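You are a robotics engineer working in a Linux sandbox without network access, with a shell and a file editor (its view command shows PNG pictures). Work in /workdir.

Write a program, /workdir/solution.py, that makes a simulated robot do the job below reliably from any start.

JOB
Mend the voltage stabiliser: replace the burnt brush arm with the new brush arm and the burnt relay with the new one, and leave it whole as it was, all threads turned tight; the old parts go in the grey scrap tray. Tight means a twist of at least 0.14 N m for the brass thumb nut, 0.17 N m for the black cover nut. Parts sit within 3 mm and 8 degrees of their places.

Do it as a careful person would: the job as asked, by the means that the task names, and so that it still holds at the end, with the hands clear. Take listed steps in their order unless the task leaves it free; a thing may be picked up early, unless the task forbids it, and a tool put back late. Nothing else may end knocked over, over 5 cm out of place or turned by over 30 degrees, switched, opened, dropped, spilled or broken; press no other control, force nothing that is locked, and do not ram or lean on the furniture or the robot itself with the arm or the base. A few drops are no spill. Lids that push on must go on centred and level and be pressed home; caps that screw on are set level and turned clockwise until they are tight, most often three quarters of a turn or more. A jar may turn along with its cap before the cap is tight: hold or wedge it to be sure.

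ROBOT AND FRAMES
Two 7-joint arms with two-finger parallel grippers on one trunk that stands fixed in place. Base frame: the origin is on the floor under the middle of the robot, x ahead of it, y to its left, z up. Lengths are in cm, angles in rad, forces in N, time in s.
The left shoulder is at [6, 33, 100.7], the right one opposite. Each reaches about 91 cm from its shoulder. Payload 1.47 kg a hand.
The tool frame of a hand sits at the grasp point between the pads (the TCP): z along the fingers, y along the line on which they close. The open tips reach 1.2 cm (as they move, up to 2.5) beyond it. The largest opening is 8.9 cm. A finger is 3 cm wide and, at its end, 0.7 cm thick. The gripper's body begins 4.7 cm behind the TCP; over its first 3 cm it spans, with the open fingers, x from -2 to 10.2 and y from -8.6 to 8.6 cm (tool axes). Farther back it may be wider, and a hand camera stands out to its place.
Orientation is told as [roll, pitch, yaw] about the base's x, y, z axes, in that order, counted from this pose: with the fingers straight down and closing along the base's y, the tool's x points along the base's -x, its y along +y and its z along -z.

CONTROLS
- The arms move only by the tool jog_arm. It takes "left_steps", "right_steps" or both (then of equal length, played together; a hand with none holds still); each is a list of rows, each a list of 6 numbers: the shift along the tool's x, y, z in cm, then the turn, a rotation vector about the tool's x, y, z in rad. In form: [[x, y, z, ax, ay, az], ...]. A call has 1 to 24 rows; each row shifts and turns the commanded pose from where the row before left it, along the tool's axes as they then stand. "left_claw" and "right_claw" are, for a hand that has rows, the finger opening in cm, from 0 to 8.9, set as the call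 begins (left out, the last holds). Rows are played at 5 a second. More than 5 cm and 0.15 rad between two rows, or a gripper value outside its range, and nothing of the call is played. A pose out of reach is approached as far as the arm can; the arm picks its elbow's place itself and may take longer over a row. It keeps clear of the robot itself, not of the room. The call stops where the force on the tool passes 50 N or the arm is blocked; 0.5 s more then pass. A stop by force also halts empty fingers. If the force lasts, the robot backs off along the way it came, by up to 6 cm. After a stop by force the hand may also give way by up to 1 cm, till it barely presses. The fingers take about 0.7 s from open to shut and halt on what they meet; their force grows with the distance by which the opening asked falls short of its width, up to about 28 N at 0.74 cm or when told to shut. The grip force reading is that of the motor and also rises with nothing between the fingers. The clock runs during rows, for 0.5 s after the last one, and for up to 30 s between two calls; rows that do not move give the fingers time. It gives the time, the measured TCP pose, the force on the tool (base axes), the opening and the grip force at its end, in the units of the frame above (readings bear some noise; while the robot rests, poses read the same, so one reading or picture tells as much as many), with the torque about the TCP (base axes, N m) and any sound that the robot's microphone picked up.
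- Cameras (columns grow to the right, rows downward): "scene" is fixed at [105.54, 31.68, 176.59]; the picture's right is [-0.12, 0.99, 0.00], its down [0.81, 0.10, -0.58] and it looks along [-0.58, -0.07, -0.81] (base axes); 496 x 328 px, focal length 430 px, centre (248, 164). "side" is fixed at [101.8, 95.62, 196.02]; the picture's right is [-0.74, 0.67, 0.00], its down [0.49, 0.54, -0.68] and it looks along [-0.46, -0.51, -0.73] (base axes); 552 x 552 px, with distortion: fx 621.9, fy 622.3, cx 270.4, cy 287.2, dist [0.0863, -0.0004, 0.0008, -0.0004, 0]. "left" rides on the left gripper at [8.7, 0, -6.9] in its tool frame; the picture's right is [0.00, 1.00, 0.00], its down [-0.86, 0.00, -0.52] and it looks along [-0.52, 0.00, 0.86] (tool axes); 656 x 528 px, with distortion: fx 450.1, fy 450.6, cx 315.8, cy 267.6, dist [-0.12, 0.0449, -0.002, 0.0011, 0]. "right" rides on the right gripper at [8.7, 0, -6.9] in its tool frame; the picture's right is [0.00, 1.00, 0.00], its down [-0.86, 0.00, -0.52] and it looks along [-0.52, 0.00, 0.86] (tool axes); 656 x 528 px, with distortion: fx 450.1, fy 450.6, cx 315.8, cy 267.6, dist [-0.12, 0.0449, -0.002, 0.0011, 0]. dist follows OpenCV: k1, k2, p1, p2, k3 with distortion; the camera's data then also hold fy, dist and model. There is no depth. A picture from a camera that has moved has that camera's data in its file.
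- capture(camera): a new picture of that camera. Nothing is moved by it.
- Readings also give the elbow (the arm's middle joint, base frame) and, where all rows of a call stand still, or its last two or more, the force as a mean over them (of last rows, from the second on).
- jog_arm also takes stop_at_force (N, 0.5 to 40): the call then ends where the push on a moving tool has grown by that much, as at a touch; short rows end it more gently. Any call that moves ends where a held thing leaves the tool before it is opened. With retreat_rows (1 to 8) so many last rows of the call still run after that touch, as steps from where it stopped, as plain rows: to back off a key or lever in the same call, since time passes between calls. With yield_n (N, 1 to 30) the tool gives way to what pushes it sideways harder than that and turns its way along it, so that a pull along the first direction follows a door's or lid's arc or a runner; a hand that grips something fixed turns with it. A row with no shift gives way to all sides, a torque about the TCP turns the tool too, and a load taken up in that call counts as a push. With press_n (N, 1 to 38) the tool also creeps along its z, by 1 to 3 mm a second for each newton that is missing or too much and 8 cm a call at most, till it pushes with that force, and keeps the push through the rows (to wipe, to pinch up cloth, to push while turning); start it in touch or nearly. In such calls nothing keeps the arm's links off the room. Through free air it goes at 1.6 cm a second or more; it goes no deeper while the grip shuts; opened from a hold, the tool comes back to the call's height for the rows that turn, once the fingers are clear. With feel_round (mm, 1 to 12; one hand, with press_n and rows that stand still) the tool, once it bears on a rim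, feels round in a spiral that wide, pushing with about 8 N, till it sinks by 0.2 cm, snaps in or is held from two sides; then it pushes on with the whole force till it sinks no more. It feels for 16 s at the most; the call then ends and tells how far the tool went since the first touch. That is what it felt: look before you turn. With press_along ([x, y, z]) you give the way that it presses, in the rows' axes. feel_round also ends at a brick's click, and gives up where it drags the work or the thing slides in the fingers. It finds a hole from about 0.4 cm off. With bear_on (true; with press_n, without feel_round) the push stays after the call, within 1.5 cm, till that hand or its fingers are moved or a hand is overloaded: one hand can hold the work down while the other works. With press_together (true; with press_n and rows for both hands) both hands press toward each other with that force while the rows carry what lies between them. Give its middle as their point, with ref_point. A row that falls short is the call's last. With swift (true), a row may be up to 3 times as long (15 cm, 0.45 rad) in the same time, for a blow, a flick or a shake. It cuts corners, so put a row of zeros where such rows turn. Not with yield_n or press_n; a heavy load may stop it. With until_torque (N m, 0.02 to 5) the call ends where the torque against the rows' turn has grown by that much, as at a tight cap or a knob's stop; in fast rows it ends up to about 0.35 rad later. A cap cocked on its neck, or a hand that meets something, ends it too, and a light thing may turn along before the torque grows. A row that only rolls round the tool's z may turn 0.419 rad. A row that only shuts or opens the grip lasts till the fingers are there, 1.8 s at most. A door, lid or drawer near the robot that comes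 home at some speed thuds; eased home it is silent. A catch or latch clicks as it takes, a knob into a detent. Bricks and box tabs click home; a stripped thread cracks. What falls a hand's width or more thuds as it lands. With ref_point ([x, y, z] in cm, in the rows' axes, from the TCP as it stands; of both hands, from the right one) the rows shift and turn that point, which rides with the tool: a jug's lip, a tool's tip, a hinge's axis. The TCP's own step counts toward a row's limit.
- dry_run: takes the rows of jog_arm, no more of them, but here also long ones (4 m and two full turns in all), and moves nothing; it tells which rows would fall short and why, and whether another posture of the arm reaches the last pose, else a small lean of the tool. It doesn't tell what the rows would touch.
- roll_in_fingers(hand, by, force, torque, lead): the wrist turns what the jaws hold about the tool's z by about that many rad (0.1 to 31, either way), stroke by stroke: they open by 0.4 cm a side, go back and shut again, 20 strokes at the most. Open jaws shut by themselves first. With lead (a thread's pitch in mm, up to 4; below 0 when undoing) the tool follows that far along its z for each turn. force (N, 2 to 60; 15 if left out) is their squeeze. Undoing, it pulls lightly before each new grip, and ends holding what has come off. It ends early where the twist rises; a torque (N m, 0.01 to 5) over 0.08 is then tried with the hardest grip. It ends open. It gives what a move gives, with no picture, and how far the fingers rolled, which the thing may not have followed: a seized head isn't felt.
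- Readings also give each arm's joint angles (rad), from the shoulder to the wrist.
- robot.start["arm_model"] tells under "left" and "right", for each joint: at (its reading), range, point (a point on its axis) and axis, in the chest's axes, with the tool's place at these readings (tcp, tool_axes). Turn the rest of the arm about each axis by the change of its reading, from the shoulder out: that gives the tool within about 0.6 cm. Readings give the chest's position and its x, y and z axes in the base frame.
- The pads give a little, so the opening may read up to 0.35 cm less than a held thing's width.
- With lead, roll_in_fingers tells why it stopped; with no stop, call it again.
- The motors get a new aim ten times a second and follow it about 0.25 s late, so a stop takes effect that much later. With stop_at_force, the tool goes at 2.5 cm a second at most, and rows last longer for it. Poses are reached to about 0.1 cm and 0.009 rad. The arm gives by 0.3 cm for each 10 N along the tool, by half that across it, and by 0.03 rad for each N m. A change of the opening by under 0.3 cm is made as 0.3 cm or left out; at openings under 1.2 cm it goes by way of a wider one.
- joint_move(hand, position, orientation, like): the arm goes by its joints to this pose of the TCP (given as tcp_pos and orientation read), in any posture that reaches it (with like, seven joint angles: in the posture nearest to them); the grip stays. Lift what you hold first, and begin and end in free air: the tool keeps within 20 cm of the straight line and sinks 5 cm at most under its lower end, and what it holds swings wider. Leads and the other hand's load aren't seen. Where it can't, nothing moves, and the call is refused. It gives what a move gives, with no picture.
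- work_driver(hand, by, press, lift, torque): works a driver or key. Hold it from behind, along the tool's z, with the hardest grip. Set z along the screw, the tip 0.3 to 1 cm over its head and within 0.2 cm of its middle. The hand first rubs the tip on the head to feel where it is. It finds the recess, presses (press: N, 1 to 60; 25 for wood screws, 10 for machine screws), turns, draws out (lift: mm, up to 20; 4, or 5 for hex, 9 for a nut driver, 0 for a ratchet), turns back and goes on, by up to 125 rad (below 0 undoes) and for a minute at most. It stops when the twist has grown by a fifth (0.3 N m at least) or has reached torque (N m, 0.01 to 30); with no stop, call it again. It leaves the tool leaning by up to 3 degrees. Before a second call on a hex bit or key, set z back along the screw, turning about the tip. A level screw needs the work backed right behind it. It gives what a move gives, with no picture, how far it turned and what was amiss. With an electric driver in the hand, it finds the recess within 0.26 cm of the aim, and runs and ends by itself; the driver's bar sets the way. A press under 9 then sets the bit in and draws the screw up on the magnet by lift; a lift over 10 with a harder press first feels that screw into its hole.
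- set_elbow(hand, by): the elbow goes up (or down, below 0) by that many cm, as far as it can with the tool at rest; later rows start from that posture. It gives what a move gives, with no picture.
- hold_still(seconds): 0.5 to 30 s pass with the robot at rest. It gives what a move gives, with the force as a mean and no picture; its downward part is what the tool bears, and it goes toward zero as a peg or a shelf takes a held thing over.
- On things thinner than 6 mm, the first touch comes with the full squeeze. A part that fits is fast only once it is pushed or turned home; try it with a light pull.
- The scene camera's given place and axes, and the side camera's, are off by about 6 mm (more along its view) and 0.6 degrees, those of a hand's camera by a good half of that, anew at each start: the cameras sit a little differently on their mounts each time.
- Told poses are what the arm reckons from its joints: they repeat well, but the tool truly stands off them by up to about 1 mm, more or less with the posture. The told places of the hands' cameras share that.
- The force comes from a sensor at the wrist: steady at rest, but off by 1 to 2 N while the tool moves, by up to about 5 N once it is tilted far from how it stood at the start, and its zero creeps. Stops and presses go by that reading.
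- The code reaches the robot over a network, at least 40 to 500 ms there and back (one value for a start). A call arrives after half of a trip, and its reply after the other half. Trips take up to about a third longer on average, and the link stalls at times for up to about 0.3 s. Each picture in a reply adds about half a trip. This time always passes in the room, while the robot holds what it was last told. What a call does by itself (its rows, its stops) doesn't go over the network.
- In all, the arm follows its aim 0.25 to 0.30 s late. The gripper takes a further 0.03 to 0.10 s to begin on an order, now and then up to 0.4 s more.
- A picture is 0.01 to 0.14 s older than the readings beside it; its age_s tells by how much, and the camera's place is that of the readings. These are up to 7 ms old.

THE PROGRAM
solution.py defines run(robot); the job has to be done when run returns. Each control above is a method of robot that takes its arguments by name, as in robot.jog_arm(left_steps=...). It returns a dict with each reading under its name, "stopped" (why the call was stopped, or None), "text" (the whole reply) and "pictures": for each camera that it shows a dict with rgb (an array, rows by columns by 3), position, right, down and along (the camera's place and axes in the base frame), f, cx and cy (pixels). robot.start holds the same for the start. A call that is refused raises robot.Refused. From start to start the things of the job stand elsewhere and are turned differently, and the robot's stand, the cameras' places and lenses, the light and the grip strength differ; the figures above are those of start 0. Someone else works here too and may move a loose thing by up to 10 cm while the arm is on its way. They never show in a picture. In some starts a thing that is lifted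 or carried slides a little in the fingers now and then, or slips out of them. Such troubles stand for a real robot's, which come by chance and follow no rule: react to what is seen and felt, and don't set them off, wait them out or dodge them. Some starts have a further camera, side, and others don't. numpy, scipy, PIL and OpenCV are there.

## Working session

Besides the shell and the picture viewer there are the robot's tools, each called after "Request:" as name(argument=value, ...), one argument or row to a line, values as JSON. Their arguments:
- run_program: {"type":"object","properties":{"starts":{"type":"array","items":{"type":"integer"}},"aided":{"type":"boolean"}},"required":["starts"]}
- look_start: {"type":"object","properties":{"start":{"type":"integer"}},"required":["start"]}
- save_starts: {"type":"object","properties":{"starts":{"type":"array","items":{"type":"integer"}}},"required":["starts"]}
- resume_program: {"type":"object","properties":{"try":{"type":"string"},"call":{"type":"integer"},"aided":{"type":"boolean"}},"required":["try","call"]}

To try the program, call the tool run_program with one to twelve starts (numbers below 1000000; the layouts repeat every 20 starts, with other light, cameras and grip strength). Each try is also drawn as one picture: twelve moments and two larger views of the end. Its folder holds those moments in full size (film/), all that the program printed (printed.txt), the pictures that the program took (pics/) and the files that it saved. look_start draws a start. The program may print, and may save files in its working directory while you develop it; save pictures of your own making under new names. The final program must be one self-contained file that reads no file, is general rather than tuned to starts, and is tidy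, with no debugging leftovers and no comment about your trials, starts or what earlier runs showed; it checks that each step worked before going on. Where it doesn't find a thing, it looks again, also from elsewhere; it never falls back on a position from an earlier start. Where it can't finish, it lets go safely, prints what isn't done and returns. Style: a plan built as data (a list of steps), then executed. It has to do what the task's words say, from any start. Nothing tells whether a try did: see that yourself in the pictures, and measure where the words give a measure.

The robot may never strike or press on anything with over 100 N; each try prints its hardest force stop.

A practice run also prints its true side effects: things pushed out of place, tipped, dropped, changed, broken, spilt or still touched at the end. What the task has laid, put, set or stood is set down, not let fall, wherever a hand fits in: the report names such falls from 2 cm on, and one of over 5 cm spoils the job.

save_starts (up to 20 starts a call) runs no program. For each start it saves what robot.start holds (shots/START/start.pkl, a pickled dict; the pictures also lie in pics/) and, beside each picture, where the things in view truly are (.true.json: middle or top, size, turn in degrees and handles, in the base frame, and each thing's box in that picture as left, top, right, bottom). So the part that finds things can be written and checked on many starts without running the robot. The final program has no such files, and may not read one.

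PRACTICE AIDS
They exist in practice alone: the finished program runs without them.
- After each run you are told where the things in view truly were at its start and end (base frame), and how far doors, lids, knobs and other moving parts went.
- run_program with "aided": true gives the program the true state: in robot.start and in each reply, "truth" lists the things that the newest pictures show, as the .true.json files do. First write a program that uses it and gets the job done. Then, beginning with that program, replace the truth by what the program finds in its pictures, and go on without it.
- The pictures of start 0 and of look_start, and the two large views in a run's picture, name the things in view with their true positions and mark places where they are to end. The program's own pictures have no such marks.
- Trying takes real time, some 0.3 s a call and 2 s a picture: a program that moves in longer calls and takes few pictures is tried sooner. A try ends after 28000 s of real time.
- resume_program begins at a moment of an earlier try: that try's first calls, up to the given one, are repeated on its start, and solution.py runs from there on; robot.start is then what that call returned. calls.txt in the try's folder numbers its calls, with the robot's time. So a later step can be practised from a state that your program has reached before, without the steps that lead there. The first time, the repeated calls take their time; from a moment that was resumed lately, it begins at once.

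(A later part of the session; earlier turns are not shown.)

```bash
cd /workdir && cat src/a_head.py src/c_things.py src/d_hand.py
```

```text
"""Mends the voltage stabiliser: a new brush arm and a new relay, the burnt ones in the scrap tray.

The left hand does the work and measures everything by fitting edge models to the pictures of its
camera. The right hand holds the chassis down while the relay is pulled, and fetches parts that have
fallen out of the left one's reach. Lengths are in cm.
"""
from collections import namedtuple
from functools import lru_cache, partial
from itertools import islice

import cv2
import numpy as np
from scipy.ndimage import gaussian_filter, gaussian_filter1d, median_filter
from scipy.spatial.transform import Rotation


class Trouble(Exception):
    """A step did not go as planned."""


class NoGrip(Trouble):
    """A part lies where no hand fits in."""


# ---------------------------------------------------------------- frames and kinematics

UP = np.array([0.0, 0.0, 1.0])
DOWN = np.diag([-1.0, 1.0, -1.0])  # the tool's axes with the fingers straight down
WRIST = 24.7  # how far the wrist lies behind the TCP


def rot(v):
    """The rotation matrix of a rotation vector."""
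    return cv2.Rodrigues(np.asarray(v, float))[0]


def rotvec(R):
    return Rotation.from_matrix(R).as_rotvec()


def rot_z(a):
    c, s = np.cos(a), np.sin(a)
    return np.array([[c, -s, 0], [s, c, 0], [0, 0, 1.0]])


def wrap(a, period=2 * np.pi):
    return (a + period / 2) % period - period / 2


def length(v):
    return float(np.linalg.norm(v))


def unit(v):
    return np.asarray(v, float) / length(v)


class Pose:
    """A rigid frame: its origin p and its axes R."""

    def __init__(self, p, R=None):
        self.p = np.array(p, float)
        self.R = np.eye(3) if R is None else np.array(R, float)

    def __matmul__(self, other):
        if isinstance(other, Pose):
            return Pose(self @ other.p, self.R @ other.R)
        return np.asarray(other, float) @ self.R.T + self.p

    def inverse(self):
        return Pose(-self.R.T @ self.p, self.R.T)

    def shifted(self, by):
        return Pose(self.p + by, self.R)

    def raised(self, by):
        return self.shifted([0, 0, by])

    def at_height(self, z):
        return self.raised(z - self.p[2])

    def turned(self, yaw):
        """The frame after a turn about the vertical through its origin."""
        return Pose(self.p, rot_z(yaw) @ self.R)

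    def nudged(self, step):
        """The frame after a shift and a turn along its own axes."""
        return Pose(self @ step[:3], self.R @ rot(step[3:]))

    def away(self, other):
        """The level distance to another frame."""
        return length((self.p - other.p)[:2])

    @property
    def yaw(self):
        return np.arctan2(self.R[1, 0], self.R[0, 0])

    @property
    def tilt(self):
        return np.arccos(np.clip(self.R[2, 2], -1, 1))


def upright(x, y, z, yaw=0.0):
    return Pose([x, y, z], rot_z(yaw))


def pointing_down(x, y, z, yaw=0.0):
    """A tool pose with the fingers straight down; its camera looks towards `yaw`."""
    return Pose([x, y, z], rot_z(yaw) @ DOWN)


def leaning(bearing, tilt, roll=0.0):
    """Tool axes with the fingers tilted out of the vertical towards a bearing."""
    return rot_z(bearing) @ rot([0, -tilt, 0]) @ DOWN @ rot_z(roll)


class Linkage:
    """Kinematics of one arm, from the robot's own arm model."""

    def __init__(self, model, chest):
        self.at = np.array(model["at"])
        self.limits = np.array(model["range"])
        self.points = np.array(model["point"]) + chest
        self.axes = np.array(model["axis"])
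        self.axes /= np.linalg.norm(self.axes, axis=1)[:, None]
        self.tcp = np.array(model["tcp"]) + chest
        self.tool = np.array(model["tool_axes"]).T
        self.shoulder = self.points[0]
        self.sign = np.sign(self.axes[0, 2])

    def forward(self, q):
        R, t, points, axes = np.eye(3), np.zeros(3), [], []
        for p, a, d in zip(self.points, self.axes, np.asarray(q) - self.at):
            points.append(R @ p + t)
            axes.append(R @ a)
            step = rot(a * d)
            t = t + R @ (p - step @ p)
            R = R @ step
        return R @ self.tcp + t, R @ self.tool, np.array(points), np.array(axes)

    def bearing(self, p):
        return np.arctan2(p[1] - self.shoulder[1], p[0] - self.shoulder[0])

    def solve(self, pose):
        """Joint angles for a pose with the elbow up, or None where there are none."""
        p, R = pose.p, pose.R
        bearing = self.bearing(p - WRIST * R[:, 2])
        lean = np.arctan2(R[:, 2] @ rot_z(bearing)[:, 0], -R[2, 2])
        q = np.array([self.sign * bearing, 0.3, 0, 1.9, 0, 1.1 - lean, 0])
        _, now, _, axes = self.forward(q)
        q[6] = np.arctan2(np.cross(now[:, 0], R[:, 0]) @ axes[6], now[:, 0] @ R[:, 0])
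        free = [0, 1, 3, 4, 5, 6]
        for _ in range(40):
            at, now, points, axes = self.forward(q)
            error = np.r_[(p - at) / 30, cv2.Rodrigues(R @ now.T)[0].ravel()]
            if np.abs(error).max() < 5e-4:
                q[6] = wrap(q[6])
                return q
            J = np.c_[np.cross(axes, at - points) / 30, axes][free].T
            q[free] += np.clip(np.linalg.solve(J.T @ J + 1e-4 * np.eye(6), J.T @ error), -0.4, 0.4)
            q[3] = np.clip(q[3], 0.5, 3.1)
        return None

    def ease(self, pose):
        """How far the joints stay from their limits, and the elbow from straight; below 0: out of reach."""
        q = self.solve(pose)
        if q is None:
            return -1.0
        return min((q - self.limits[:, 0]).min(), (self.limits[:, 1] - q).min(), q[3] - 0.5)


# ---------------------------------------------------------------- the things of the job


class Shape:
    """The model of a thing. Its frame lies at its foot, with x along its long side.

    `solids` are convex sets of points that enclose it; of a part, the first is the one to be held.
    `size` is its radius, `cue` its material, and it looks the same after a turn by `period` (0: after any).
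    `rests` are the ways in which a part may come to lie, and `aim` is where it is best held.
    """

    def __init__(self, edges, marks, solids, size, period, cue="", rests=(np.eye(3),), aim=None):
        self.edges, self.marks, self.solids, self.size, self.period = edges, marks, solids, size, period
        self.cue, self.rests = cue, rests
        self.points = np.concatenate(solids)
        self.low, self.high = solids[0].min(0), solids[0].max(0)
        self.middle = (self.low + self.high) / 2
        self.aim = self.middle if aim is None else np.array(aim, float)


WALL_TOP, COVER_TOP, STUD_TOP = 8.8, 9.0, 10.2
HUB = (-2.6, 0.4)  # the middle of the coil, on the chassis
PITCH, COLLAR = 0.1, 0.4  # of the nuts
ON_SIDE, ON_END, ON_TOP = rot([np.pi / 2, 0, 0]), rot([0, np.pi / 2, 0]), rot([np.pi, 0, 0])


def nut_shape(radius, neck, height, cue):
    """A knurled drum on a narrower collar."""
    top = on_face(UP, circle(0, 0, height, 0.27, count=16))
    underside = on_face(-UP, circle(0, 0, 0, 0.27, count=16), circle(0, 0, 0, neck, count=20))
    return Shape(Samples(*drum_ridges(radius, COLLAR, height, cue, 32), *top, *underside),
                 Samples(*halo(drum_ridges(radius, COLLAR, height, cue, 10), 0.35, 0.5)),
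                 [np.r_[drum(0, 0, (COLLAR, height), radius), drum(0, 0, (0,), neck)]],
                 1.8, 0, cue, (np.eye(3), ON_SIDE, ON_TOP, rot([0.72, 0, 0])))


def arm_shape(cue):
    body = (-0.9, 4), (-0.8, 0.8), (0, 1)
    top = on_face(UP, *rectangle((2.1, 3.8), (-0.3, 0.3), 1.02, "yellow", gap=0.12),
                  circle(0, 0, 1, 0.27, count=12), circle(1.2, 0, 1, 0.21, count=12))
    underside = on_face(-UP, circle(0, 0, 0, 0.27, count=12), circle(1.2, 0, 0, 0.21, count=12))
    strip = spots("yellow", [(2.4, 0, 1), (3, 0, 1), (3.5, 0, 1)], UP)
    return Shape(Samples(*box_ridges(body, cue, 0.2), *top, *underside),
                 Samples(*halo(box_ridges(body, cue, 1.2), 0.3, 0.6), strip),
                 [block(*body, 1), block((3, 3.7), (-0.3, 0.3), (-0.6, 0))], 2.5, 2 * np.pi, cue,
                 (np.eye(3), ON_TOP, ON_SIDE, ON_SIDE.T, ON_END.T), (0.7, 0, 0.5))


def relay_shape(cue):
    body = (-1.4, 1.4), (-1.05, 1.05), (0, 3.3)
    return Shape(Samples(*box_ridges(body, cue, 0.17)), Samples(*halo(box_ridges(body, cue, 1), 0.35, 0.6)),
                 [block(*body, 1), block((-0.75, 0.75), (-0.3, 0.3), (-0.8, 0))], 2.4, np.pi, cue,
                 (np.eye(3), ON_SIDE, ON_END))


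def tray_shape(half_x, half_y, height, cue):
    x, y = np.array([-half_x, half_x]), np.array([-half_y, half_y])
    edges = Samples(*rectangle(x, y, height, cue, -1, 0.3, 1), *rectangle(x, y, 0.1, "", 1, 0.6, 1),
                    *rectangle(x + [0.3, -0.3], y + [0.3, -0.3], height, "", 1, 0.6, 1))
    marks = Samples(*rectangle(x * 0.82, y * 0.82, height / 2, cue, gap=3),
                    *[piece for other in ("-" + cue, "wood") for z, facing in ((height, -1), (0, 1))
                      for piece in rectangle(x * 1.18, y * 1.18, z, other, facing, 3)])
    rims = [block(x, s * (half_y - np.array([0, 0.7])), (0, height)) for s in (1, -1)]
    rims += [block(s * (half_x - np.array([0, 0.7])), y, (0, height)) for s in (1, -1)]
    return Shape(edges, marks, [block(x, y, (0, 0.35)), *rims], 8.5, np.pi)


def cover_shape():
    x, y = (-8.55, 8.55), (-6.1, 6.1)
    skirts = [edge((8.55 * e, *a), (8.55 * e, *b), out, "red", (e, 0, 0), 0.6) for e in (1, -1)
              for a, b, out in (((-6.1, 0.8), (6.1, 0.8), (0, 0, -1)), ((-6.1, 1), (-6.1, 8.5), (0, -1, 0)),
                                ((6.1, 1), (6.1, 8.5), (0, 1, 0)))]
    edges = Samples(*rectangle(x, y, COVER_TOP, "red", -1, 0.3, 0.3),
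                    *rectangle(x, y, COVER_TOP, "", 1, 0.4, 0.3), *skirts)
    marks = Samples(*rectangle((-7.4, 7.4), (-5, 5), COVER_TOP, "red", gap=3),
                    *[spots("red", [(8.55 * e, -5, 2), (8.55 * e, 5, 2)], (e, 0, 0)) for e in (1, -1)],
                    spots("cool", [(-2.5, 0, 12), (0, 0, 12), (2.5, 0, 12)]),
                    *rectangle((-9.7, 9.7), (-7.2, 7.2), COVER_TOP, "-red", -1, 3),
                    spots("-red", [(a, b, COVER_TOP) for a in (-6, 0, 6) for b in (-7.2, 7.2)]))
    solids = [block((-4.2, 4.2), (-0.7, 0.7), (9.8, 12), 2), block(x, y, (WALL_TOP, COVER_TOP), 2),
              *[block((8.55 * e,), y, (0.8, COVER_TOP), 2) for e in (1, -1)]]
    slants = [rot(tilt * axis) for tilt in (0.25, 0.5, 0.8) for axis in spokes(8, 0)[:4]]
    return Shape(edges, marks, solids, 7.0, np.pi, "red", (np.eye(3), *slants))


def chassis_shape():
    x, sides = (-8.2, 8.2), ((-6, -5.7), (5.7, 6))
    walls = [block(x, y, (0, WALL_TOP)) for y in sides]
    screens = walls + [block((-5.8, 0.6), (-2.8, 3.6), (0, 4.9))]
    rims = [piece for y in sides for piece in rectangle(x, y, WALL_TOP, "white", gap=0.7)]
    ends = [edge((8.19 * e, *a), (8.19 * e, *b), (e, 0, 0), "white", (-e, 0, 0), 0.45) for e in (1, -1)
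            for a, b in (((-5.7, 0.84), (5.7, 0.84)), ((-5.7, 1), (-5.7, WALL_TOP)), ((5.7, 1), (5.7, WALL_TOP)))]
    board = rectangle((2.2, 7.75), (-3.2, 2.8), 1.26, "green", gap=0.4)
    coil = [circle(*HUB, 5.01, 2.88, count=40), circle(*HUB, 5.53, 1.7, "", -1)]
    marks = Samples(circle(*HUB, 5, 3.3, "brown", count=10),
                    spots("green", [(7.2, 2.2, 1.26), (5.5, 2.2, 1.26), (7.3, -2.8, 1.26)]),
                    spots("white", [(a, b, 7.5) for a in (-7, -3.5, 0, 3.5, 7) for b in (-5.69, 5.69)]),
                    *rectangle((-9.4, 9.4), (-7, 7), WALL_TOP, "-white", -1, 3), solids=screens)
    solids = [block(x, (-6, 6), (0, 0.85)), *walls, block((2.2, 7.75), (-3.2, 2.8), (0, 1.4)),
              block((3.2, 6.35), (-2, 0.4), (0, 3.3)), drum(3, 1.9, (0, 2.7), 0.45),
              drum(*HUB, (0, 5), 4.05, 24), drum(*HUB, (0, 5.55), 1.7), drum(*HUB, (0, 7.65), 0.25),
              *[drum(7 * s, 4 * s, (0, z), r) for s in (1, -1) for z, r in ((WALL_TOP, 0.5), (STUD_TOP, 0.25))]]
    return Shape(Samples(*rims, *ends, *board, *coil, solids=screens), marks, solids, 7.0, 2 * np.pi)


BLACK_NUT = nut_shape(1.17, 0.73, 1.6, "cool")
SHAPES = {"cover": cover_shape(), "chassis": chassis_shape(),
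          "spares tray": tray_shape(5.5, 7, 1.6, "green"), "scrap tray": tray_shape(6.5, 5.5, 2.8, "cool"),
          "first cover nut": BLACK_NUT, "second cover nut": BLACK_NUT, "brass nut": nut_shape(1.08, 0.61, 1.5, "brass"),
          "burnt arm": arm_shape("soot"), "new arm": arm_shape("white"),
          "burnt relay": relay_shape("brown"), "new relay": relay_shape("yellow")}

# Where the parts belong on the chassis, and how far above that they first meet a stud or the socket.
Seat = namedtuple("Seat", "pose entry")
ARM_SEAT, RELAY_SEAT = Seat(upright(*HUB, 5.6), 2.05), Seat(upright(4.8, -0.8, 3.3), 0.8)
SEATS = {"cover": Seat(upright(0, 0, 0), 1.4), "brass nut": Seat(upright(*HUB, 6.6), 1.05),
         "first cover nut": Seat(upright(7, 4, COVER_TOP), 1.2),
         "second cover nut": Seat(upright(-7, -4, COVER_TOP), 1.2),
         "burnt arm": ARM_SEAT, "new arm": ARM_SEAT, "burnt relay": RELAY_SEAT, "new relay": RELAY_SEAT}

RELAY_LID = np.stack(np.meshgrid(np.arange(-1.3, 1.31, 0.04), np.arange(-0.92, 0.93, 0.04), 3.3), -1)[:, :, 0]

# The blocks that the new parts stand on in their tray, in the parts' frames.
HOLDERS = {"new arm": block((-0.9, 2.7), (-1.05, 1.05), (-1, 0)),
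           "new relay": block((-1.8, 1.8), (-1.4, 1.4), (-1.3, -0.8))}


# ---------------------------------------------------------------- a hand

STILL = [0.0] * 6
ARM_SPAN = 71.0  # from the shoulder to the wrist, with the elbow still bent
STROKE = 2.6  # how far the wrist rolls to either side
GIVE = np.array([0.025, 0.025, 0.04])  # how far the arm gives for each newton
LENS = Pose([8.7, 0, -6.9], rot([0, -0.5433, 0]) @ rot_z(np.pi / 2))  # a hand's camera in the tool's frame


class Hand:
    """One arm with its gripper and its camera."""

    def __init__(self, robot, side):
        self.robot, self.side = robot, side
        self.linkage = Linkage(robot.start["arm_model"][side], np.array(robot.start["chest position"]))
        self.mount = np.zeros(6)
        self.offset = np.zeros(3)  # from the tool's reading to where the camera's place puts the tool
        self.load = 0.0  # the width of what it holds
        self.aim = None  # the commanded pose, while it bears on something
        self.rest = np.zeros(3)  # what the force reads in free air
        self.read(robot.start)
        self.gain = finger_gain(View(robot.start["pictures"][side]).hide_fingers(self.pose, self.opening))

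    def read(self, reply):
        """Takes in a reply, and tells why its call was stopped, if it was."""
        own = {key[len(self.side) + 1:]: value for key, value in reply.items() if key.startswith(self.side + "_")}
        axes = Rotation.from_euler("xyz", own["orientation"]).as_matrix() @ DOWN
        self.pose = Pose(own["tcp_pos"] + self.offset, axes)
        self.force = np.array(own.get("mean force", own["contact_force"]))
        self.opening = own["width"]
        self.twist = self.linkage.sign * own["joint angles"][6]
        self.swivel = abs(own["joint angles"][2])  # how far the elbow has swung out of its usual posture
        stopped = reply.get("stopped")
        if self.load and (self.opening < self.load - 0.5 or "left the tool" in (stopped or "")):
            raise Trouble("the part slipped from the fingers")
        return stopped

    def view(self):
        """A new picture, with the hand's own fingers left out."""
        view = View(self.robot.capture(camera=self.side)["pictures"][self.side], self.mount, self.gain)
        tool = view.told @ LENS.inverse()
        self.offset = self.offset + tool.p - self.pose.p
        self.pose = tool
        return view.hide_fingers(tool, self.opening)

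    def overreach(self, pose):
        """By how much a pose lies beyond the arm's comfortable reach."""
        return length(pose @ [0, 0, -WRIST] - self.linkage.shoulder) - ARM_SPAN

    def within_reach(self, pose):
        """The pose, drawn towards the shoulder as far as it has to be."""
        inward = -0.25 * rot_z(self.linkage.bearing(pose.p))[:, 0]
        for _ in range(200):
            if self.overreach(pose) > 0:
                pose = pose.shifted(inward)
        return pose

    def twist_at(self, pose):
        """How far the wrist is rolled, clockwise, at a pose whose fingers point about down."""
        return wrap(self.linkage.bearing(pose.p) - np.arctan2(-pose.R[0, 1], pose.R[1, 1]) + np.pi)

    def down_at(self, p, twist=0.0):
        """The pose with the fingers straight down and the wrist rolled by `twist`."""
        return pointing_down(*p, self.linkage.bearing(p) + np.pi - twist)

    def over(self, p, distance, twist=0.0):
        """The pose that points at a place from a distance, leaning outwards as far as it must to reach."""
        for tilt in np.radians(np.arange(0, 61, 5)):
            R = leaning(self.linkage.bearing(p), tilt, np.pi + twist)
            pose = Pose(p - distance * R[:, 2], R)
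            if self.overreach(pose) <= 0:
                break
        return self.within_reach(pose)

    def jog(self, rows, claw=None, **options):
        """Plays rows, and tells why they were stopped, if they were."""
        if claw is not None:
            options[self.side + "_claw"] = float(claw)
        rows = np.asarray(rows, float).tolist()
        for first in range(0, len(rows), 24):
            reply = self.robot.jog_arm(**{self.side + "_steps": rows[first:first + 24]}, **options)
            stopped = self.read(reply)
            if stopped or "out of reach" in reply["text"]:
                return stopped
        return None

    def way_to(self, goal, pace):
        """Poses along a straight line, with the wrist rolling the way for which it has room."""
        start = self.pose
        change = start.R.T @ goal.R
        roll = np.arctan2(change[1, 0] - change[0, 1], change[0, 0] + change[1, 1])
        if length(rotvec(change)) > 0.5:
            joints = self.linkage.solve(goal)
            twist = self.twist_at(goal) if joints is None else self.linkage.sign * joints[6]
            spin = twist - self.twist - wrap(self.linkage.bearing(goal.p) - self.linkage.bearing(start.p))
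            roll = spin + wrap(roll - spin)
        swing = rotvec(change @ rot_z(-roll))
        count = int(max(length(goal.p - start.p) / pace, np.hypot(roll, length(swing)) / 0.14)) + 1
        return [Pose(start.p + s * (goal.p - start.p), start.R @ rot(s * swing) @ rot_z(s * roll))
                for s in np.linspace(0, 1, count + 1)]

    def follow(self, way, claw=None, **options):
        steps = [a.inverse() @ b for a, b in zip(way, way[1:])]
        return self.jog([np.r_[step.p, rotvec(step.R)] for step in steps] + [STILL] * (not options), claw, **options)

    def arrive(self, way, claw=None):
        """Follows a way through free air, and makes up for a small miss of its end."""
        stopped = self.follow(way, claw)
        if not stopped and 0.4 < length(way[-1].p - self.pose.p) < 3:
            stopped = self.follow(self.way_to(way[-1], 1.0))
        if stopped or length(way[-1].p - self.pose.p) > 1.5 or length(rotvec(way[-1].R.T @ self.pose.R)) > 0.3:
            raise Trouble(f"the {self.side} hand did not get through")

    def move(self, goal, claw=None, pace=3.0):
        self.arrive(self.way_to(goal, pace), claw)

    def swing(self, goal):
        """Goes to a pose by the joints, ending with the elbow up."""
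        joints = self.linkage.solve(goal)
        if joints is None:
            raise Trouble(f"the {self.side} hand cannot reach its place")
        orientation = Rotation.from_matrix(goal.R @ DOWN).as_euler("xyz")
        if self.read(self.robot.joint_move(hand=self.side, position=(goal.p - self.offset).tolist(),
                                           orientation=orientation.tolist(), like=joints.tolist())):
            raise Trouble(f"the {self.side} hand did not get through")

    def feel(self, goal, force=3.0, pace=0.12):
        """Goes straight towards a pose until it meets something, and tells whether it did."""
        return self.follow(self.way_to(goal, pace), stop_at_force=force) is not None

    def settle(self, goal):
        """Works off what is left of the way to a pose."""
        for gain in (1.0, 0.7, 0.6):
            step = self.pose.inverse() @ goal
            turn = rotvec(step.R)
            if length(step.p) > 0.07 or length(turn) > 0.007:
                self.jog([gain * np.r_[step.p, turn]])

    def claw(self, opening):
        self.jog([STILL], opening)

    def rise(self, by):
        """A row that goes straight up."""
        return np.r_[by * self.pose.R[2], 0, 0, 0]

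    def roll(self, angle, lead=0.0, then=(), **options):
        """Rolls clockwise about the fingers' axis, advancing by `lead` for each turn."""
        count = int(abs(angle) / 0.415) + 1
        row = [0, 0, lead * angle / count / (2 * np.pi), 0, 0, angle / count]
        return self.jog([row] * count + list(then), **options)

    def press(self, force, seconds=1.0, **options):
        """Pushes straight down with a force."""
        self.jog([STILL] * int(5 * seconds), press_n=force, press_along=(-self.pose.R[2]).tolist(), **options)

    def bear(self, force, floor=-np.inf):
        """Pushes down from a touch, step by step up to a force or down to a height, and keeps pushing.

        The arm gives sideways under a load, so each step also steers against drift and sideways force.
        """
        self.aim = start = self.pose
        for _ in range(30):
            if self.push[2] > force or self.pose.p[2] < floor:
                break
            drift = self.pose.inverse() @ start.at_height(self.pose.p[2])
            row = 0.7 * np.r_[drift.p, rotvec(drift.R)]
            row[:3] += (GIVE * self.push * [1, 1, 0] - 0.2 * UP) @ self.pose.R
            self.aim = self.aim.nudged(row)
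            if self.jog([row, STILL, STILL, STILL]):
                self.aim = None
                break

    def relax(self):
        """Takes back the push of `bear`."""
        aim, self.aim = self.aim, None
        if aim:
            self.follow([aim, self.pose])

    def tare(self):
        """Notes what the force reads at rest and in free air."""
        self.jog([STILL] * 3)
        self.rest = self.force

    @property
    def push(self):
        """The force with which something pushes on the tool."""
        return self.force - self.rest

    def ease_off(self):
        """Gives way until the tool bears hardly more than it did in free air."""
        for _ in range(3):
            excess = np.r_[self.push[:2], max(self.push[2] - 1, 0)]
            if length(excess / [2.5, 2.5, 1]) > 1:
                self.jog([np.r_[GIVE * excess @ self.pose.R, 0, 0, 0], STILL, STILL, STILL])
```

```bash
cd /workdir && cat src/b_vision.py; cat src/d_room.py
```

```text
# ---------------------------------------------------------------- pictures


def ramp(value, low, high):
    return np.clip((value - low) / (high - low), 0, 1)


def cue_picture(name, rgb):
    """How much each pixel looks like a material, from 0 to 1."""
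    r, g, b = cv2.split(rgb)
    total = r + g + b
    warm, yellow = (r - g) / (total + 40), (g - b) / (total + 40)
    if name == "red":
        return ramp(warm - 1.5 * np.maximum(yellow, 0), 0.02, 0.2)
    if name == "green":
        return ramp(np.minimum(-warm, yellow + 0.05), 0.03, 0.12)
    if name == "yellow":
        return ramp(np.minimum(yellow, 2 * warm + 0.16), 0.08, 0.16)
    if name == "brass":
        return np.maximum(cue_picture("yellow", rgb), ramp(g / g.max(), 0.93, 0.99) * ramp(yellow, 0.0, 0.03))
    if name == "brown":
        tint = warm + yellow
        ground = cv2.resize(median_filter(tint[::8, ::8], 25), tint.shape[::-1])
        return ramp(tint - np.clip(ground, -0.02, 0.08), 0.03, 0.11) * ramp(tint, 0.29, 0.24)
    if name == "cool":
        return ramp(warm + yellow, 0.06, 0.0) * ramp(-warm, 0.1, 0.05)
    if name == "white":
        return ramp(total, 180, 360) * ramp(np.abs(warm), 0.06, 0.03) * ramp(np.abs(yellow - 0.015), 0.06, 0.035)
    if name == "soot":
        return ramp(yellow, 0.04, 0.018) * ramp(warm, -0.005, 0.02) * ramp(warm, 0.14, 0.09) * ramp(total, 600, 350)
    if name == "wood":
        return ramp(warm + yellow, 0.02, 0.05) * ramp(warm, 0.2, 0.15) * ramp(total, 420, 340)
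    raise KeyError(name)


def block(x, y, z, gap=np.inf):
    """Points on a box that is given by its three ranges: its corners, and more if they are too far apart."""
    lines = [np.linspace(r[0], r[-1], max(len(r), int(np.ptp(r) / gap) + 2)) for r in (x, y, z)]
    points = np.stack(np.meshgrid(*lines, indexing="ij"), -1).reshape(-1, 3)
    return points[((points == points[0]) | (points == points[-1])).any(1)]


def drum(x, y, z, radius, count=16):
    """Points on the rims of an upright cylinder."""
    a = np.arange(count) * 2 * np.pi / count
    return np.array([[x + radius * np.cos(t), y + radius * np.sin(t), h] for t in a for h in z])


def tip_reach(opening):
    """How far the finger tips stand beyond the TCP."""
    return float(np.interp(opening, [0, 1.3, 2.3, 3.5, 5, 7, 8.9], [2.5, 2.55, 2.56, 2.5, 2.33, 1.9, 1.25]))


def finger_blocks(opening, side):
    """Convex bodies, in tool axes, that enclose one finger and its link."""
    tip, inner = tip_reach(opening), opening / 2
    pad = block((-1.6, 1.6), side * (inner + np.array([-0.03, 0.8])), (tip + 0.1, tip - 4.2))
    back = block((-1.6, 1.6), side * (inner + np.array([0.3, 1.5])), (tip - 1.2, tip - 4.2))
    joint = block((-1.9, 1.9), side * (inner + np.array([0.3, 2.3])), (tip - 3.3, tip - 4.2))
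    link = block((-1.9, 1.9), side * (inner + np.array([0.3, 4.6])), (-4.7,))
    return pad, back, np.r_[joint, link]


class View:
    """One picture with its camera; `mount` corrects the camera's told place, and `gain` its colours."""

    def __init__(self, picture, mount=None, gain=1.0):
        self.rgb = np.minimum(np.asarray(picture["rgb"]) * gain, 255.0 * np.min(gain)).astype(np.float32)
        u, _, vt = np.linalg.svd(np.array([picture[k] for k in ("right", "down", "along")], float).T)
        self.told = Pose(picture["position"], u @ vt)
        self.focal = np.array([picture["f"], picture.get("fy", picture["f"])])
        self.centre = np.array([picture["cx"], picture["cy"]])
        self.dist = np.array(picture.get("dist", np.zeros(5)), float)
        self.mount = np.zeros(6) if mount is None else mount
        self.tool = None
        self.cues = {}
        self.clear = np.zeros(self.rgb.shape[:2], np.uint8)
        self.clear[3:-3, 3:-3] = 1

    @property
    def camera(self):
        return self.told.nudged(self.mount)

    def hide(self, corners):
        """Leaves out the part of the picture that a convex body covers."""
        cv2.fillConvexPoly(self.clear, cv2.convexHull(self.project(corners).astype(np.int32)), 0)
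        return self

    def hide_fingers(self, tool, opening):
        self.tool = tool
        for side in (-1, 1):
            for corners in finger_blocks(opening, side):
                self.hide(tool @ corners)
        return self

    def project(self, points, camera=None):
        camera = camera or self.camera
        local = (points - camera.p) @ camera.R
        depth = np.maximum(local[..., 2], 0.5)
        x, y = np.clip(local[..., 0] / depth, -1.3, 1.3), np.clip(local[..., 1] / depth, -1.3, 1.3)
        k1, k2, p1, p2, k3 = self.dist
        r2 = x * x + y * y
        gain = 1 + r2 * (k1 + r2 * (k2 + r2 * k3))
        bent = [x * gain + 2 * p1 * x * y + p2 * (r2 + 2 * x * x),
                y * gain + 2 * p2 * x * y + p1 * (r2 + 2 * y * y)]
        return np.stack(bent, -1) * self.focal + self.centre

    def cue(self, name):
        """The picture of a material; "-name" gives its opposite."""
        if name not in self.cues:
            self.cues[name] = (1 - self.cue(name[1:]) if name[0] == "-"
                               else cue_picture(name, cv2.GaussianBlur(self.rgb, (0, 0), 0.8)))
        return self.cues[name]

    @staticmethod
    def sample(picture, pixels):
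        grid = pixels.reshape(-1, 2).astype(np.float32)
        grid = np.pad(grid, ((0, 1024 - len(grid) % 1024), (0, 0))).reshape(-1, 1024, 2)
        values = cv2.remap(picture, grid, None, cv2.INTER_LINEAR, borderMode=cv2.BORDER_REPLICATE)
        values = values.reshape(-1, *picture.shape[2:])[:pixels.size // 2]
        return values.reshape(pixels.shape[:-1] + picture.shape[2:])

    def sees(self, pixels):
        return self.sample(self.clear, pixels) > 0

    def materials(self, cues, pixels):
        """For each sample (the last axis but one), how much its pixel looks like its material."""
        values = np.zeros(pixels.shape[:-1])
        for cue in set(cues) - {""}:
            values[..., cues == cue] = self.sample(self.cue(cue), pixels[..., cues == cue, :])
        return values


# ---------------------------------------------------------------- edge models


class Samples:
    """Points on a thing, each with a tangent, the side that is outside, and a material.

    On an edge, the material is the one that lies inside ("": any contrast). A sample counts only
    while both its `facing` directions face the camera, and never behind one of the `solids`.
    """

    def __init__(self, *pieces, solids=()):
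        self.pieces, self.solids = pieces, solids
        self.points, self.tangents, self.outward, self.facing, self.cue = (
            np.concatenate(column) for column in zip(*pieces))

    def shown(self, view, pose, shifts=np.zeros(3)):
        eye = pose.inverse() @ view.camera.p
        eyes = eye - shifts @ pose.R
        shown = True
        for facing in self.facing.swapaxes(0, 1):
            shown = shown & (eyes @ facing.T >= np.sum(self.points * facing, 1))
        for corners in self.solids:
            ends = (corners[[0, -1], None] - self.points) / (eye - self.points + 1e-9)
            enters, leaves = ends.min(0).max(1), ends.max(0).min(1)
            shown &= (enters > leaves) | (enters < 0.01)
        return shown


def spots(cue, points, facing=0.0, also=0.0, tangent=0.0, outward=0.0):
    points = np.array(points, float)

    def each(v):
        return np.broadcast_to(np.array(v, float), points.shape)

    return (points, each(tangent), each(outward), np.stack([each(facing), each(also)], 1),
            np.array([cue] * len(points), object))


def line(a, b, gap):
    """Points between two ends, and their direction."""
    a, b = np.array(a, float), np.array(b, float)
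    span = length(b - a)
    margin = min(0.12 / span, 0.2)
    return a + np.linspace(margin, 1 - margin, max(3, int(span / gap)))[:, None] * (b - a), (b - a) / span


def spokes(count, offset=0.5):
    """Level unit vectors all round."""
    a = (np.arange(count) + offset) * 2 * np.pi / count
    return np.c_[np.cos(a), np.sin(a), 0 * a]


def edge(a, b, outward, cue="", facing=0.0, gap=0.2):
    points, tangent = line(a, b, gap)
    return spots(cue, points, facing, 0.0, tangent, outward)


def rectangle(x, y, z, cue="", facing=0, gap=0.2, corner=0.0):
    """A level rectangle; with `facing` 1 only its near sides count, with -1 its far sides."""
    (x0, x1), (y0, y1) = x, y
    sides = [((x0 + corner, y0), (x1 - corner, y0), (0, -1, 0)), ((x0 + corner, y1), (x1 - corner, y1), (0, 1, 0)),
             ((x0, y0 + corner), (x0, y1 - corner), (-1, 0, 0)), ((x1, y0 + corner), (x1, y1 - corner), (1, 0, 0))]
    return [edge((*a, z), (*b, z), out, cue, facing * np.array(out), gap) for a, b, out in sides]


def circle(x, y, z, radius, cue="", facing=0, count=32):
    """A level circle; with `facing` 1 only its near half counts, with -1 its far half."""
    out = spokes(count)
    return spots(cue, [x, y, z] + radius * out, facing * out, 0.0, np.cross(UP, out), out)


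def on_face(normal, *pieces):
    """The same samples, counting only while a face is turned towards the camera."""
    return [(p, t, o, np.stack([f[:, 0], np.broadcast_to(normal, p.shape)], 1), c) for p, t, o, f, c in pieces]


def ridge(points, tangent, one, other, cue, sharp=True):
    """Samples where two faces meet: an outline while only one is in view, and a crease while both are."""
    pieces = [spots(cue, points, s * one, -s * other, tangent, one + other) for s in (1, -1)]
    return pieces + [spots("", points, one, other, tangent, one + other)] * sharp


def box_ridges(ranges, cue, gap):
    pieces, axes = [], np.eye(3)
    for along, i, j in ((0, 1, 2), (1, 2, 0), (2, 0, 1)):
        for a, b in ((0, 0), (0, 1), (1, 0), (1, 1)):
            ends = [ranges[i][a] * axes[i] + ranges[j][b] * axes[j] + t * axes[along] for t in ranges[along]]
            pieces += ridge(*line(*ends, gap), (2 * a - 1) * axes[i], (2 * b - 1) * axes[j], cue)
    return pieces


def drum_ridges(radius, foot, top, cue, count):
    out = spokes(count)
    pieces = ridge(radius * out + foot * UP, np.cross(UP, out), -UP, out, cue)
    pieces += ridge(radius * out + top * UP, np.cross(UP, out), UP, out, cue)
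    for z in line(foot * UP, top * UP, 5.0 / count)[0]:
        pieces += ridge(radius * out + z, UP, spokes(count, 0), spokes(count, 1), cue, False)
    return pieces


def halo(pieces, inside, outside):
    """Marks of a material just inside the outline that some ridges make, and of its absence outside."""
    marks = []
    for points, tangents, outward, facing, cue in pieces:
        if cue[0]:
            outward = outward / np.linalg.norm(outward, axis=1)[:, None]
            marks += [(points - inside * outward, tangents, outward, facing, cue),
                      (points + outside * outward, tangents, outward, facing, "-" + cue)]
    return marks


def trace(view, edges, pose, reach):
    """Looks across each visible edge sample for the edge in the picture.

    Gives the samples' indices, the pixels found, the normals and the edges' strengths.
    """
    pixels = view.project(pose @ edges.points)
    index = np.flatnonzero(edges.shown(view, pose) & view.sees(pixels))
    if not len(index):
        return index, np.zeros((0, 2)), np.zeros((0, 2)), np.zeros(0)
    points, pixels, cues = edges.points[index], pixels[index], edges.cue[index]
    along = view.project(pose @ (points + 0.05 * edges.tangents[index])) - pixels
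    along /= np.linalg.norm(along, axis=1)[:, None] + 1e-9
    normals = along[:, ::-1] * [1, -1]
    outside = view.project(pose @ (points + 0.05 * edges.outward[index])) - pixels
    normals *= np.where(np.sum(normals * outside, 1) < 0, -1, 1)[:, None]
    offsets = np.arange(-reach - 2, reach + 2.01, 0.5)
    grid = pixels[:, None] + offsets[:, None] * normals[:, None]
    colours = sum(view.sample(view.rgb, grid + k * along[:, None]) for k in (-1.3, 0, 1.3)) / 3
    colours = gaussian_filter1d(colours, 1.2, axis=1)
    slope = np.linalg.norm(colours[:, 2:] - colours[:, :-2], axis=2)
    strength = slope / (np.linalg.norm(colours[:, 1:-1], axis=2) + 60)
    material = np.pad(view.materials(cues, grid.swapaxes(0, 1)).T, ((0, 0), (3, 3)), mode="edge")
    merit = np.minimum(strength, 0.1) + 0.1 * strength
    merit *= np.clip(0.25 + 1.5 * (material[:, :-8] - material[:, 8:]), 0, 1)
    peak = np.zeros_like(slope, bool)
    peak[:, 1:-1] = (slope[:, 1:-1] > slope[:, :-2]) & (slope[:, 1:-1] >= slope[:, 2:])
    inner = offsets[1:-1]
    merit *= peak * (np.abs(inner) <= reach) * view.sees(grid[:, 1:-1]) / (1 + (inner / reach) ** 2)
    best = np.clip(merit.argmax(1), 1, len(inner) - 2)
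    rows = np.arange(len(index))
    before, top, after = (slope[rows, best + k] for k in (-1, 0, 1))
    shift = inner[best] + 0.25 * np.clip((before - after) / np.minimum(before - 2 * top + after, -1e-6), -1, 1)
    weight = ramp(strength[rows, best], 0.008, 0.04) * (merit[rows, best] > 0)
    return index, pixels + shift[:, None] * normals, normals, weight


def fit(views, edges, pose, free=(0, 1, 5), reaches=(8, 5, 3, 2), axes=None, calibrate=False):
    """Moves an edge model onto the edges in the views.

    `free` lists the shifts (0 to 2) and turns (3 to 5) that may change, along the base's axes or
    the given ones. With `calibrate` the views' camera mount is corrected along with it.
    Gives the pose, how well edges support it (from 0 to 1, mostly by its least certain direction),
    and the share of the samples that is visible.
    """
    free = list(free)
    axes = np.eye(3) if axes is None else axes
    count = len(free) + 6 * calibrate
    scale = np.where(np.r_[free, np.arange(6 * calibrate)] < 3, 1.0, 0.1)

    def moved(x):
        step = np.zeros(6)
        step[free] = x[:len(free)]
        return Pose(pose.p + axes @ step[:3], rot(axes @ step[3:]) @ pose.R)

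    def misses(x):
        thing, gaps = moved(x), []
        for view, (index, found, normals, _) in zip(views, traces):
            camera = view.told.nudged(view.mount + (x[-6:] if calibrate else 0))
            gaps.append(np.sum(normals * (view.project(thing @ edges.points[index], camera) - found), 1))
        return np.concatenate(gaps)

    for reach in reaches:
        traces = [trace(view, edges, pose, reach) for view in views]
        strength = np.concatenate([t[3] for t in traces])
        if strength.sum() < 6:
            return pose, 0.0, 0.0
        base = misses(np.zeros(count))
        J = np.array([(misses(step) - base) / 1e-3 for step in np.diag(scale) * 1e-3]).T
        x = np.zeros(count)
        for spread in np.geomspace(reach, max(0.5, reach / 6), 6):
            weight = strength / (1 + ((base + J @ x) / spread) ** 2) ** 2
            x = -np.linalg.solve(J.T @ (J * weight[:, None]) + 2.0 * np.eye(count), J.T @ (weight * base))
        pose = moved(x * scale)
        if calibrate:
            views[0].mount += (x * scale)[-6:]
    hits = np.minimum(2 * strength, 1) * (np.abs(base + J @ x) < 1.2)
    J = J[:, [k for k, axis in enumerate(free) if k < 2 or axis == 5]]
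< truncated 3 characters > total = J.T @ J
    total += 0.01 * np.diag(np.diag(total)) + 1e-6 * np.eye(len(total))
    total[:2, :2] += 0.004 * np.trace(total[:2, :2]) * np.eye(2)
    weakest = np.linalg.eigvals(np.linalg.solve(total, J.T @ (J * hits[:, None]))).real.min()
    visible = len(hits) / sum(edges.shown(view, pose).sum() for view in views)
    return pose, 0.7 * weakest + 0.3 * hits.mean(), visible


def support(views, edges, pose):
    """How many of a model's samples lie on an edge in the views, less a little for each one that does not."""
    total = 0.0
    for view in views:
        index, found, normals, strength = trace(view, edges, pose, 2)
        misses = np.sum(normals * (view.project(pose @ edges.points[index]) - found), 1)
        total += np.sum(np.minimum(2 * strength, 1) * (np.abs(misses) < 1.5) - 0.35)
    return total


def likeness(view, marks, pose, shifts=np.zeros((1, 3)), seen=0.0):
    """How well the materials match a thing at a pose and at shifts of it, from -1 to 1."""
    shown = marks.shown(view, pose, shifts)
    used = shown.any(0)
    shown, cues = shown[:, used], marks.cue[used]
    pixels = view.project(pose @ marks.points[used] + shifts[:, None])
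    counted = view.sees(pixels) & shown
    values = (2 * view.materials(cues, pixels) - 1) * counted
    scores = [(values[:, g].sum(1) + 0.2) / (np.maximum(counted[:, g].sum(1), seen * shown[:, g].sum(1)) + 0.5)
              for g in (cues == cue for cue in sorted(set(cues)))]
    return (np.mean(scores, 0) + np.min(scores, 0)) / 2


def best_two(values):
    """The mean of the two highest values along the first axis: a thing may be hidden in the other views."""
    return np.sort(values, 0)[-2:].mean(0)


def search(views, shape, places, turns, keep):
    """The likeliest poses of a thing, with its origin at one of the places and turned in one of the ways."""
    found = []
    for pose in turns:
        score = best_two([likeness(view, shape.marks, pose, places, 0.8) for view in views])
        found += [(score[k], pose.shifted(places[k])) for k in np.argsort(-score)[:max(8, 60 // len(turns))]]
    chosen = []
    for score, pose in sorted(found, key=lambda f: -f[0]):
        if score > 0 and all(pose.away(c) > shape.size / 4 or length(rotvec(c.R.T @ pose.R)) > 0.3 for c in chosen):
            chosen.append(pose)
        if len(chosen) == keep:
            break
    return chosen


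def headings(shape, pose):
    """A pose turned about the vertical in small steps, as far as that makes the thing look different."""
    period = shape.period if abs(pose.R[2, 2]) > 0.99 else 2 * np.pi
    return [pose.turned(yaw) for yaw in np.arange(0, max(period, 0.1) - 0.01, np.pi / 18)]


def ends_swapped(shape, pose, axis=UP):
    """A thing after half a turn about an axis through its middle."""
    R = rot(np.pi * axis) @ pose.R
    return Pose(pose @ shape.middle - R @ shape.middle, R)


def match(views, shape, starts, free=(0, 1, 5), slack=0.3, seen=0.3, axes=None, alike=(-0.6, 0.2)):
    """The best fit from some starting poses that are off by about `slack`, with its grade from 0 to 1.

    The grade drops where less than the share `seen` of the thing is in the pictures, and over the
    range `alike` of its likeness.
    """
    best = (None, 0.0)
    for start in starts:
        spins = shape.period == 0 and abs(start.R[2, 2]) > 0.9
        reach = np.clip(slack * views[0].focal[0] / length(views[0].camera.p - start.p), 3, 24)
        pose, share, visible = fit(views, shape.edges, start, [axis for axis in free if axis != 5 or not spins],
                                   np.geomspace(reach, 2, 5).round(), axes)
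        looks = best_two([likeness(view, shape.marks, pose)[0] for view in views])
        grade = share * min(visible / seen, 1) * ramp(looks, *alike)
        if grade > best[1] and abs(pose.p[2] - start.p[2]) < max(1.5 * slack, 1):
            best = (pose, grade)
    return best


def around(pose, by):
    """A pose and four others beside it."""
    return [pose.shifted([x, y, 0]) for x, y in ((0, 0), (by, 0), (-by, 0), (0, by), (0, -by))]


def lattice(span, step, heights=(0.0,)):
    steps = np.arange(-int(span / step), int(span / step) + 1) * step
    return np.stack(np.meshgrid(steps, steps, heights), -1).reshape(-1, 3)


NEARBY = lattice(0.8, 0.4, (-0.5, 0, 0.5))


def spot(view, shape, seed, span, free=(0, 1, 5), vacant=None):
    """The best fit of a thing that stands like a seed and within a span of it, at a place that is `vacant`."""
    shifts = lattice(span, shape.size / 9)
    shifts = shifts[view.sees(view.project(seed.p + shifts)) | (np.linalg.norm(shifts, axis=1) < 2 * shape.size)]
    if vacant:
        shifts = shifts[vacant(seed.p + shifts)]
    starts = search([view], shape, shifts, headings(shape, seed), 6) if len(shifts) else []
    starts += [ends_swapped(shape, start) for start in starts[:3] if shape.period > np.pi]
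    pose, _ = match([view], shape, starts, free, shape.size / 6, 0.7, alike=(-0.2, 0.5))
    starts = around(pose, shape.size / 12) if pose else []
    return match([view], shape, starts, free, shape.size / 12, 0.7, alike=(-0.2, 0.5))


def patches(views, cue, places, radius):
    """How much the views show a patch of a material, and of about a radius, at each of some places."""
    scores = []
    for view in views:
        pixels = view.project(places)
        blur = radius * view.focal[0] / length(view.camera.p - places.mean(0))
        near, far = (gaussian_filter(view.cue(cue)[::2, ::2], share * blur) for share in (0.5, 2))
        scores.append(view.sample(near - 0.8 * far, pixels / 2) * view.sees(pixels))
    return best_two(scores)


def blobs(views, shape, places, keep=10):
    """Places close around those of some places at which a small part may lie."""
    score, chosen = patches(views, shape.cue, places, 0.5), []
    while len(chosen) < keep and score.max() > 0.08:
        chosen.append(places[score.argmax()])
        score[np.linalg.norm(places - chosen[-1], axis=1) < 1.6] = 0
    return (np.reshape(chosen, (-1, 1, 3)) + NEARBY).reshape(-1, 3)


def hunt(views, shape, places):
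    """The best fit of a part that lies on any of its sides, with its middle at one of the places."""
    starts = []
    for R in shape.rests if len(places) else ():
        turns = [Pose(-pose.R @ shape.middle, pose.R) for pose in headings(shape, Pose(0 * UP, R))]
        starts += search(views, shape, places, turns, max(20 // len(shape.rests), 2))
    pose, _ = match(views, shape, starts, range(6), max(shape.size / 6, 0.45), 0.6, alike=(-0.2, 0.5))
    return refit(views, shape, pose) if pose else (None, 0.0)


def refit(views, shape, pose):
    """The best fit near a pose, with the part's ends and faces also tried the other way round."""
    best = partial(match, views, shape, free=range(6), seen=0.6, alike=(-0.2, 0.5))
    if shape.period:
        return best(around(pose, 0.2) + [ends_swapped(shape, pose, axis) for axis in pose.R.T])
    overturned = ends_swapped(shape, pose, pose.R[:, 0])
    fits = [best(around(start, 0.2) + [start.shifted(0.3 * s * start.R[:, 2]) for s in (1, -1)])
            for start in (pose, overturned)]
    return max(fits, key=lambda m: support(views, shape.edges, m[0]) if m[0] else -np.inf)


def lettering(view, face, pose):
    """The fine print on a grid of points that covers a thing's top; None if the view does not show it."""
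    pixels = view.project(pose @ face)
    if unit(pose.inverse() @ view.camera.p - face.mean((0, 1)))[2] < 0.25 or view.sees(pixels).mean() < 0.9:
        return None
    grey = view.sample(view.rgb, pixels).sum(2) + 30
    return cv2.GaussianBlur(grey, (0, 0), 1) / cv2.GaussianBlur(grey, (0, 0), 5) - 1


def right_way_round(views, shape, pose, face, label):
    """Of the poses in which a plain box looks the same, the one in which its top shows a known label."""
    def agreement(candidate):
        prints = [p for p in (lettering(view, face, candidate) for view in views) if p is not None]
        return max((cv2.matchTemplate(p, label[4:-4, 4:-4], cv2.TM_CCOEFF_NORMED).max() for p in prints), default=0.2)

    return max([pose] + [ends_swapped(shape, pose, axis) for axis in pose.R.T], key=agreement)


def finger_gain(view):
    """The gain for each colour that brings the fingers in a hand's view to a neutral dark grey."""
    fingers = cv2.erode(1 - view.clear, np.ones((35, 35), np.uint8)) > 0
    pixels = view.rgb[fingers]
    return 39 / pixels[pixels.sum(1) <= np.percentile(pixels.sum(1), 70)].mean(0)


def room_view(picture):
    """A view of a fixed camera, balanced on the floor and walls."""
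    pixels = np.asarray(picture["rgb"], float).reshape(-1, 3)
    grey = pixels[(np.ptp(pixels, axis=1) < 0.2 * pixels.max(1)) & (pixels.max(1) > np.median(pixels.max(1)))]
    return View(picture, gain=[166, 166, 176] / grey.mean(0) if len(grey) else 1.0)


# ---------------------------------------------------------------- room for the hand


class Relief:
    """The height of the bench and of what stands on it, as a map."""

    CORNER, CELL, CELLS = np.array([10.0, -70.0]), 0.1, np.array([900, 1900])

    def __init__(self, bench, solids):
        self.bench, self.solids, self.maps = bench, sorted(solids, key=lambda solid: solid[:, 2].max()), {}

    def cells(self, points):
        return np.clip((points[:, :2] - self.CORNER) / self.CELL + 0.5, 0, self.CELLS - 1).astype(np.int32)

    def under(self, points, margin):
        """The greatest height within a margin of each point."""
        if margin not in self.maps:
            heights = self.maps[margin] = np.full(self.CELLS, self.bench, np.float32)
            for solid in self.solids:
                outline, top = cv2.convexHull(self.cells(solid)[:, ::-1].copy()), float(solid[:, 2].max())
                cv2.fillConvexPoly(heights, outline, top)
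                cv2.polylines(heights, [outline], True, top, max(1, round(2 * margin / self.CELL)))
        return self.maps[margin][tuple(self.cells(points).T)]

    def gap(self, points, margin):
        """How far some points could sink before they met anything."""
        return float((points[:, 2] - self.under(points, margin)).min())

    def room(self, tool, grip, care=1.0):
        """How far the hand could sink at a pose, with its fingers anywhere between shut on a part and open.

        Its margins shrink as `care` goes from 1 to 0.
        """
        fingers, body = hand_points(grip.width, grip.opening)
        return min(self.gap(tool @ fingers, 0.2 * care), self.gap(tool @ body, 0.9 * care) - 0.3 * care)


@lru_cache(maxsize=None)
def hand_points(width, opening):
    """Points, in the tool's frame, on the fingers and on the rest of the hand."""
    tip, inner, outer = tip_reach(width), width / 2, opening / 2
    fingers, body = [], [block((-2.3, 2.3), (-5.1, 5.1), (-8, -4.6), 1.3), drum(0, 0, np.arange(-20, -8, 1.3), 5, 24),
                         block((7, 10.7), (-2.5, 2.5), (-9.5, -6.2), 1.3), block((-5.5, 7), (-1.8, 1.8), (-8,), 1.3)]
    for side in (-1, 1):
        fingers += [block((-1.5, 1.5), side * np.array([inner + 0.1, outer + out]), tip - np.array(back), 0.45)
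                    for out, back in ((0.7, (0, 1.1)), (1.2, (1.1, 3.8)), (2.0, (3.8, 5)))]
        body += [block((-1.3, 1.3), side * np.array([inner + 1, outer + 3.5]), (tip - 5,), 1.3),
                 block((-1, 1), side * np.array([3, 5.3 + 0.43 * opening]), (-8, -3.3 - 0.2 * width), 1.3)]
    return np.concatenate(fingers), np.concatenate(body)


# A way to hold a part: the tool's pose in the part's frame, the part's width there, and the opening around it.
Grip = namedtuple("Grip", "pose width opening cost")


def grip_from_above(shape, height, yaw=0.0):
    """The upright grip with the finger tips at a height on a part; its camera looks towards `yaw`."""
    width = float(np.abs(rot_z(yaw)[:2, 1]) @ (shape.high - shape.low)[:2])
    return Grip(pointing_down(*shape.aim[:2], height + tip_reach(width), yaw), width, width + 1.1, 0.0)


def pinches(shape, up):
    """The level lines along which the fingers can close on a part: direction, width and the points they may meet."""
    extent = shape.high - shape.low
    inside = np.stack(np.meshgrid(*[np.linspace(-0.45, 0.45, 8)] * 3), -1).reshape(-1, 3) * extent
    lines = [(axis, axis @ extent, inside * (1 - axis)) for axis in np.eye(3)]
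    if shape.period == 0:
        lines = [(spoke, extent[0], (0.7 * inside + COLLAR / 2) * UP) for spoke in spokes(16, 0)[:8]] + lines[2:]
    return [(axis, round(float(width), 2), np.unique(face, axis=0) + shape.middle)
            for axis, width, face in lines if abs(axis @ up) < 0.4 and width < 6]


def grips(shape, part):
    """The ways to hold a part that lies at a pose, best first."""
    up, found = part.R[2], []
    ground = (shape.solids[0] @ up).min()
    aside, depth = (a.ravel() for a in np.meshgrid([0, -0.5, 0.5, -1, 1, -1.4, 1.4],
                                                   [0.6, 0.5, 0.4, 0.28, 0.1, -0.15, -0.45]))
    for axis, width, face in pinches(shape, up):
        centre = shape.aim + axis * (axis @ (shape.middle - shape.aim))
        for y, tilt in ((y, tilt) for y in (axis, -axis) for tilt in np.radians(np.arange(-40, 65, 8))):
            z = rot(tilt * y) @ unit(y * (y @ up) - up)
            R = np.c_[np.cross(y, z), y, z]
            local = (face - centre) @ R
            covered = ((np.abs(local[:, 0] + aside[:, None]) < 1.5) & (local[:, 2] < depth[:, None])).mean(1)
            tips = centre + depth[:, None] * z - aside[:, None] * R[:, 0]
            lowest = tips @ up - 1.5 * abs(R[:, 0] @ up) - (width / 2 + 1.2) * abs(y @ up)
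            cost = 2 * abs(tilt) + 3 * (1 - covered / max(covered.max(), 0.1)) + 0.5 * np.abs(aside) + 0.08 * width**2
            for k in np.flatnonzero((covered >= 0.24) & (lowest > ground + 0.18)):
                pose = Pose(tips[k] - tip_reach(width) * z, R)
                found += [Grip(pose, width, width + 1.1, cost[k]), Grip(pose, width, width + 0.6, cost[k] + 0.7)]
    return found


def at_rest(shape, pose, slant=0.09):
    """A fitted pose in the form that the grips expect: a nut's x axis level, and a near-level face level."""
    if shape.period == 0 and abs(pose.R[2, 2]) < 0.9999:
        x = unit(np.cross(UP, pose.R[:, 2]))
        pose = Pose(pose.p, np.c_[x, np.cross(pose.R[:, 2], x), pose.R[:, 2]])
    top = pose.R @ np.where(np.abs(pose.R[2]) == np.abs(pose.R[2]).max(), np.sign(pose.R[2]), 0)
    if top[2] < np.cos(slant):
        return pose
    R = rot(np.cross(top, UP) / np.sinc(np.arccos(min(top[2], 1)) / np.pi)) @ pose.R
    return Pose(pose @ shape.middle - R @ shape.middle, R)


def leeway(shape, up, side):
    """How far a part may lean to a side and still settle with one of its directions up."""
    points = shape.points - shape.middle
    depth = -(points @ up).min()
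    return np.arctan2(np.abs(points[points @ up < 0.65 - depth] @ side).max(), depth)
```

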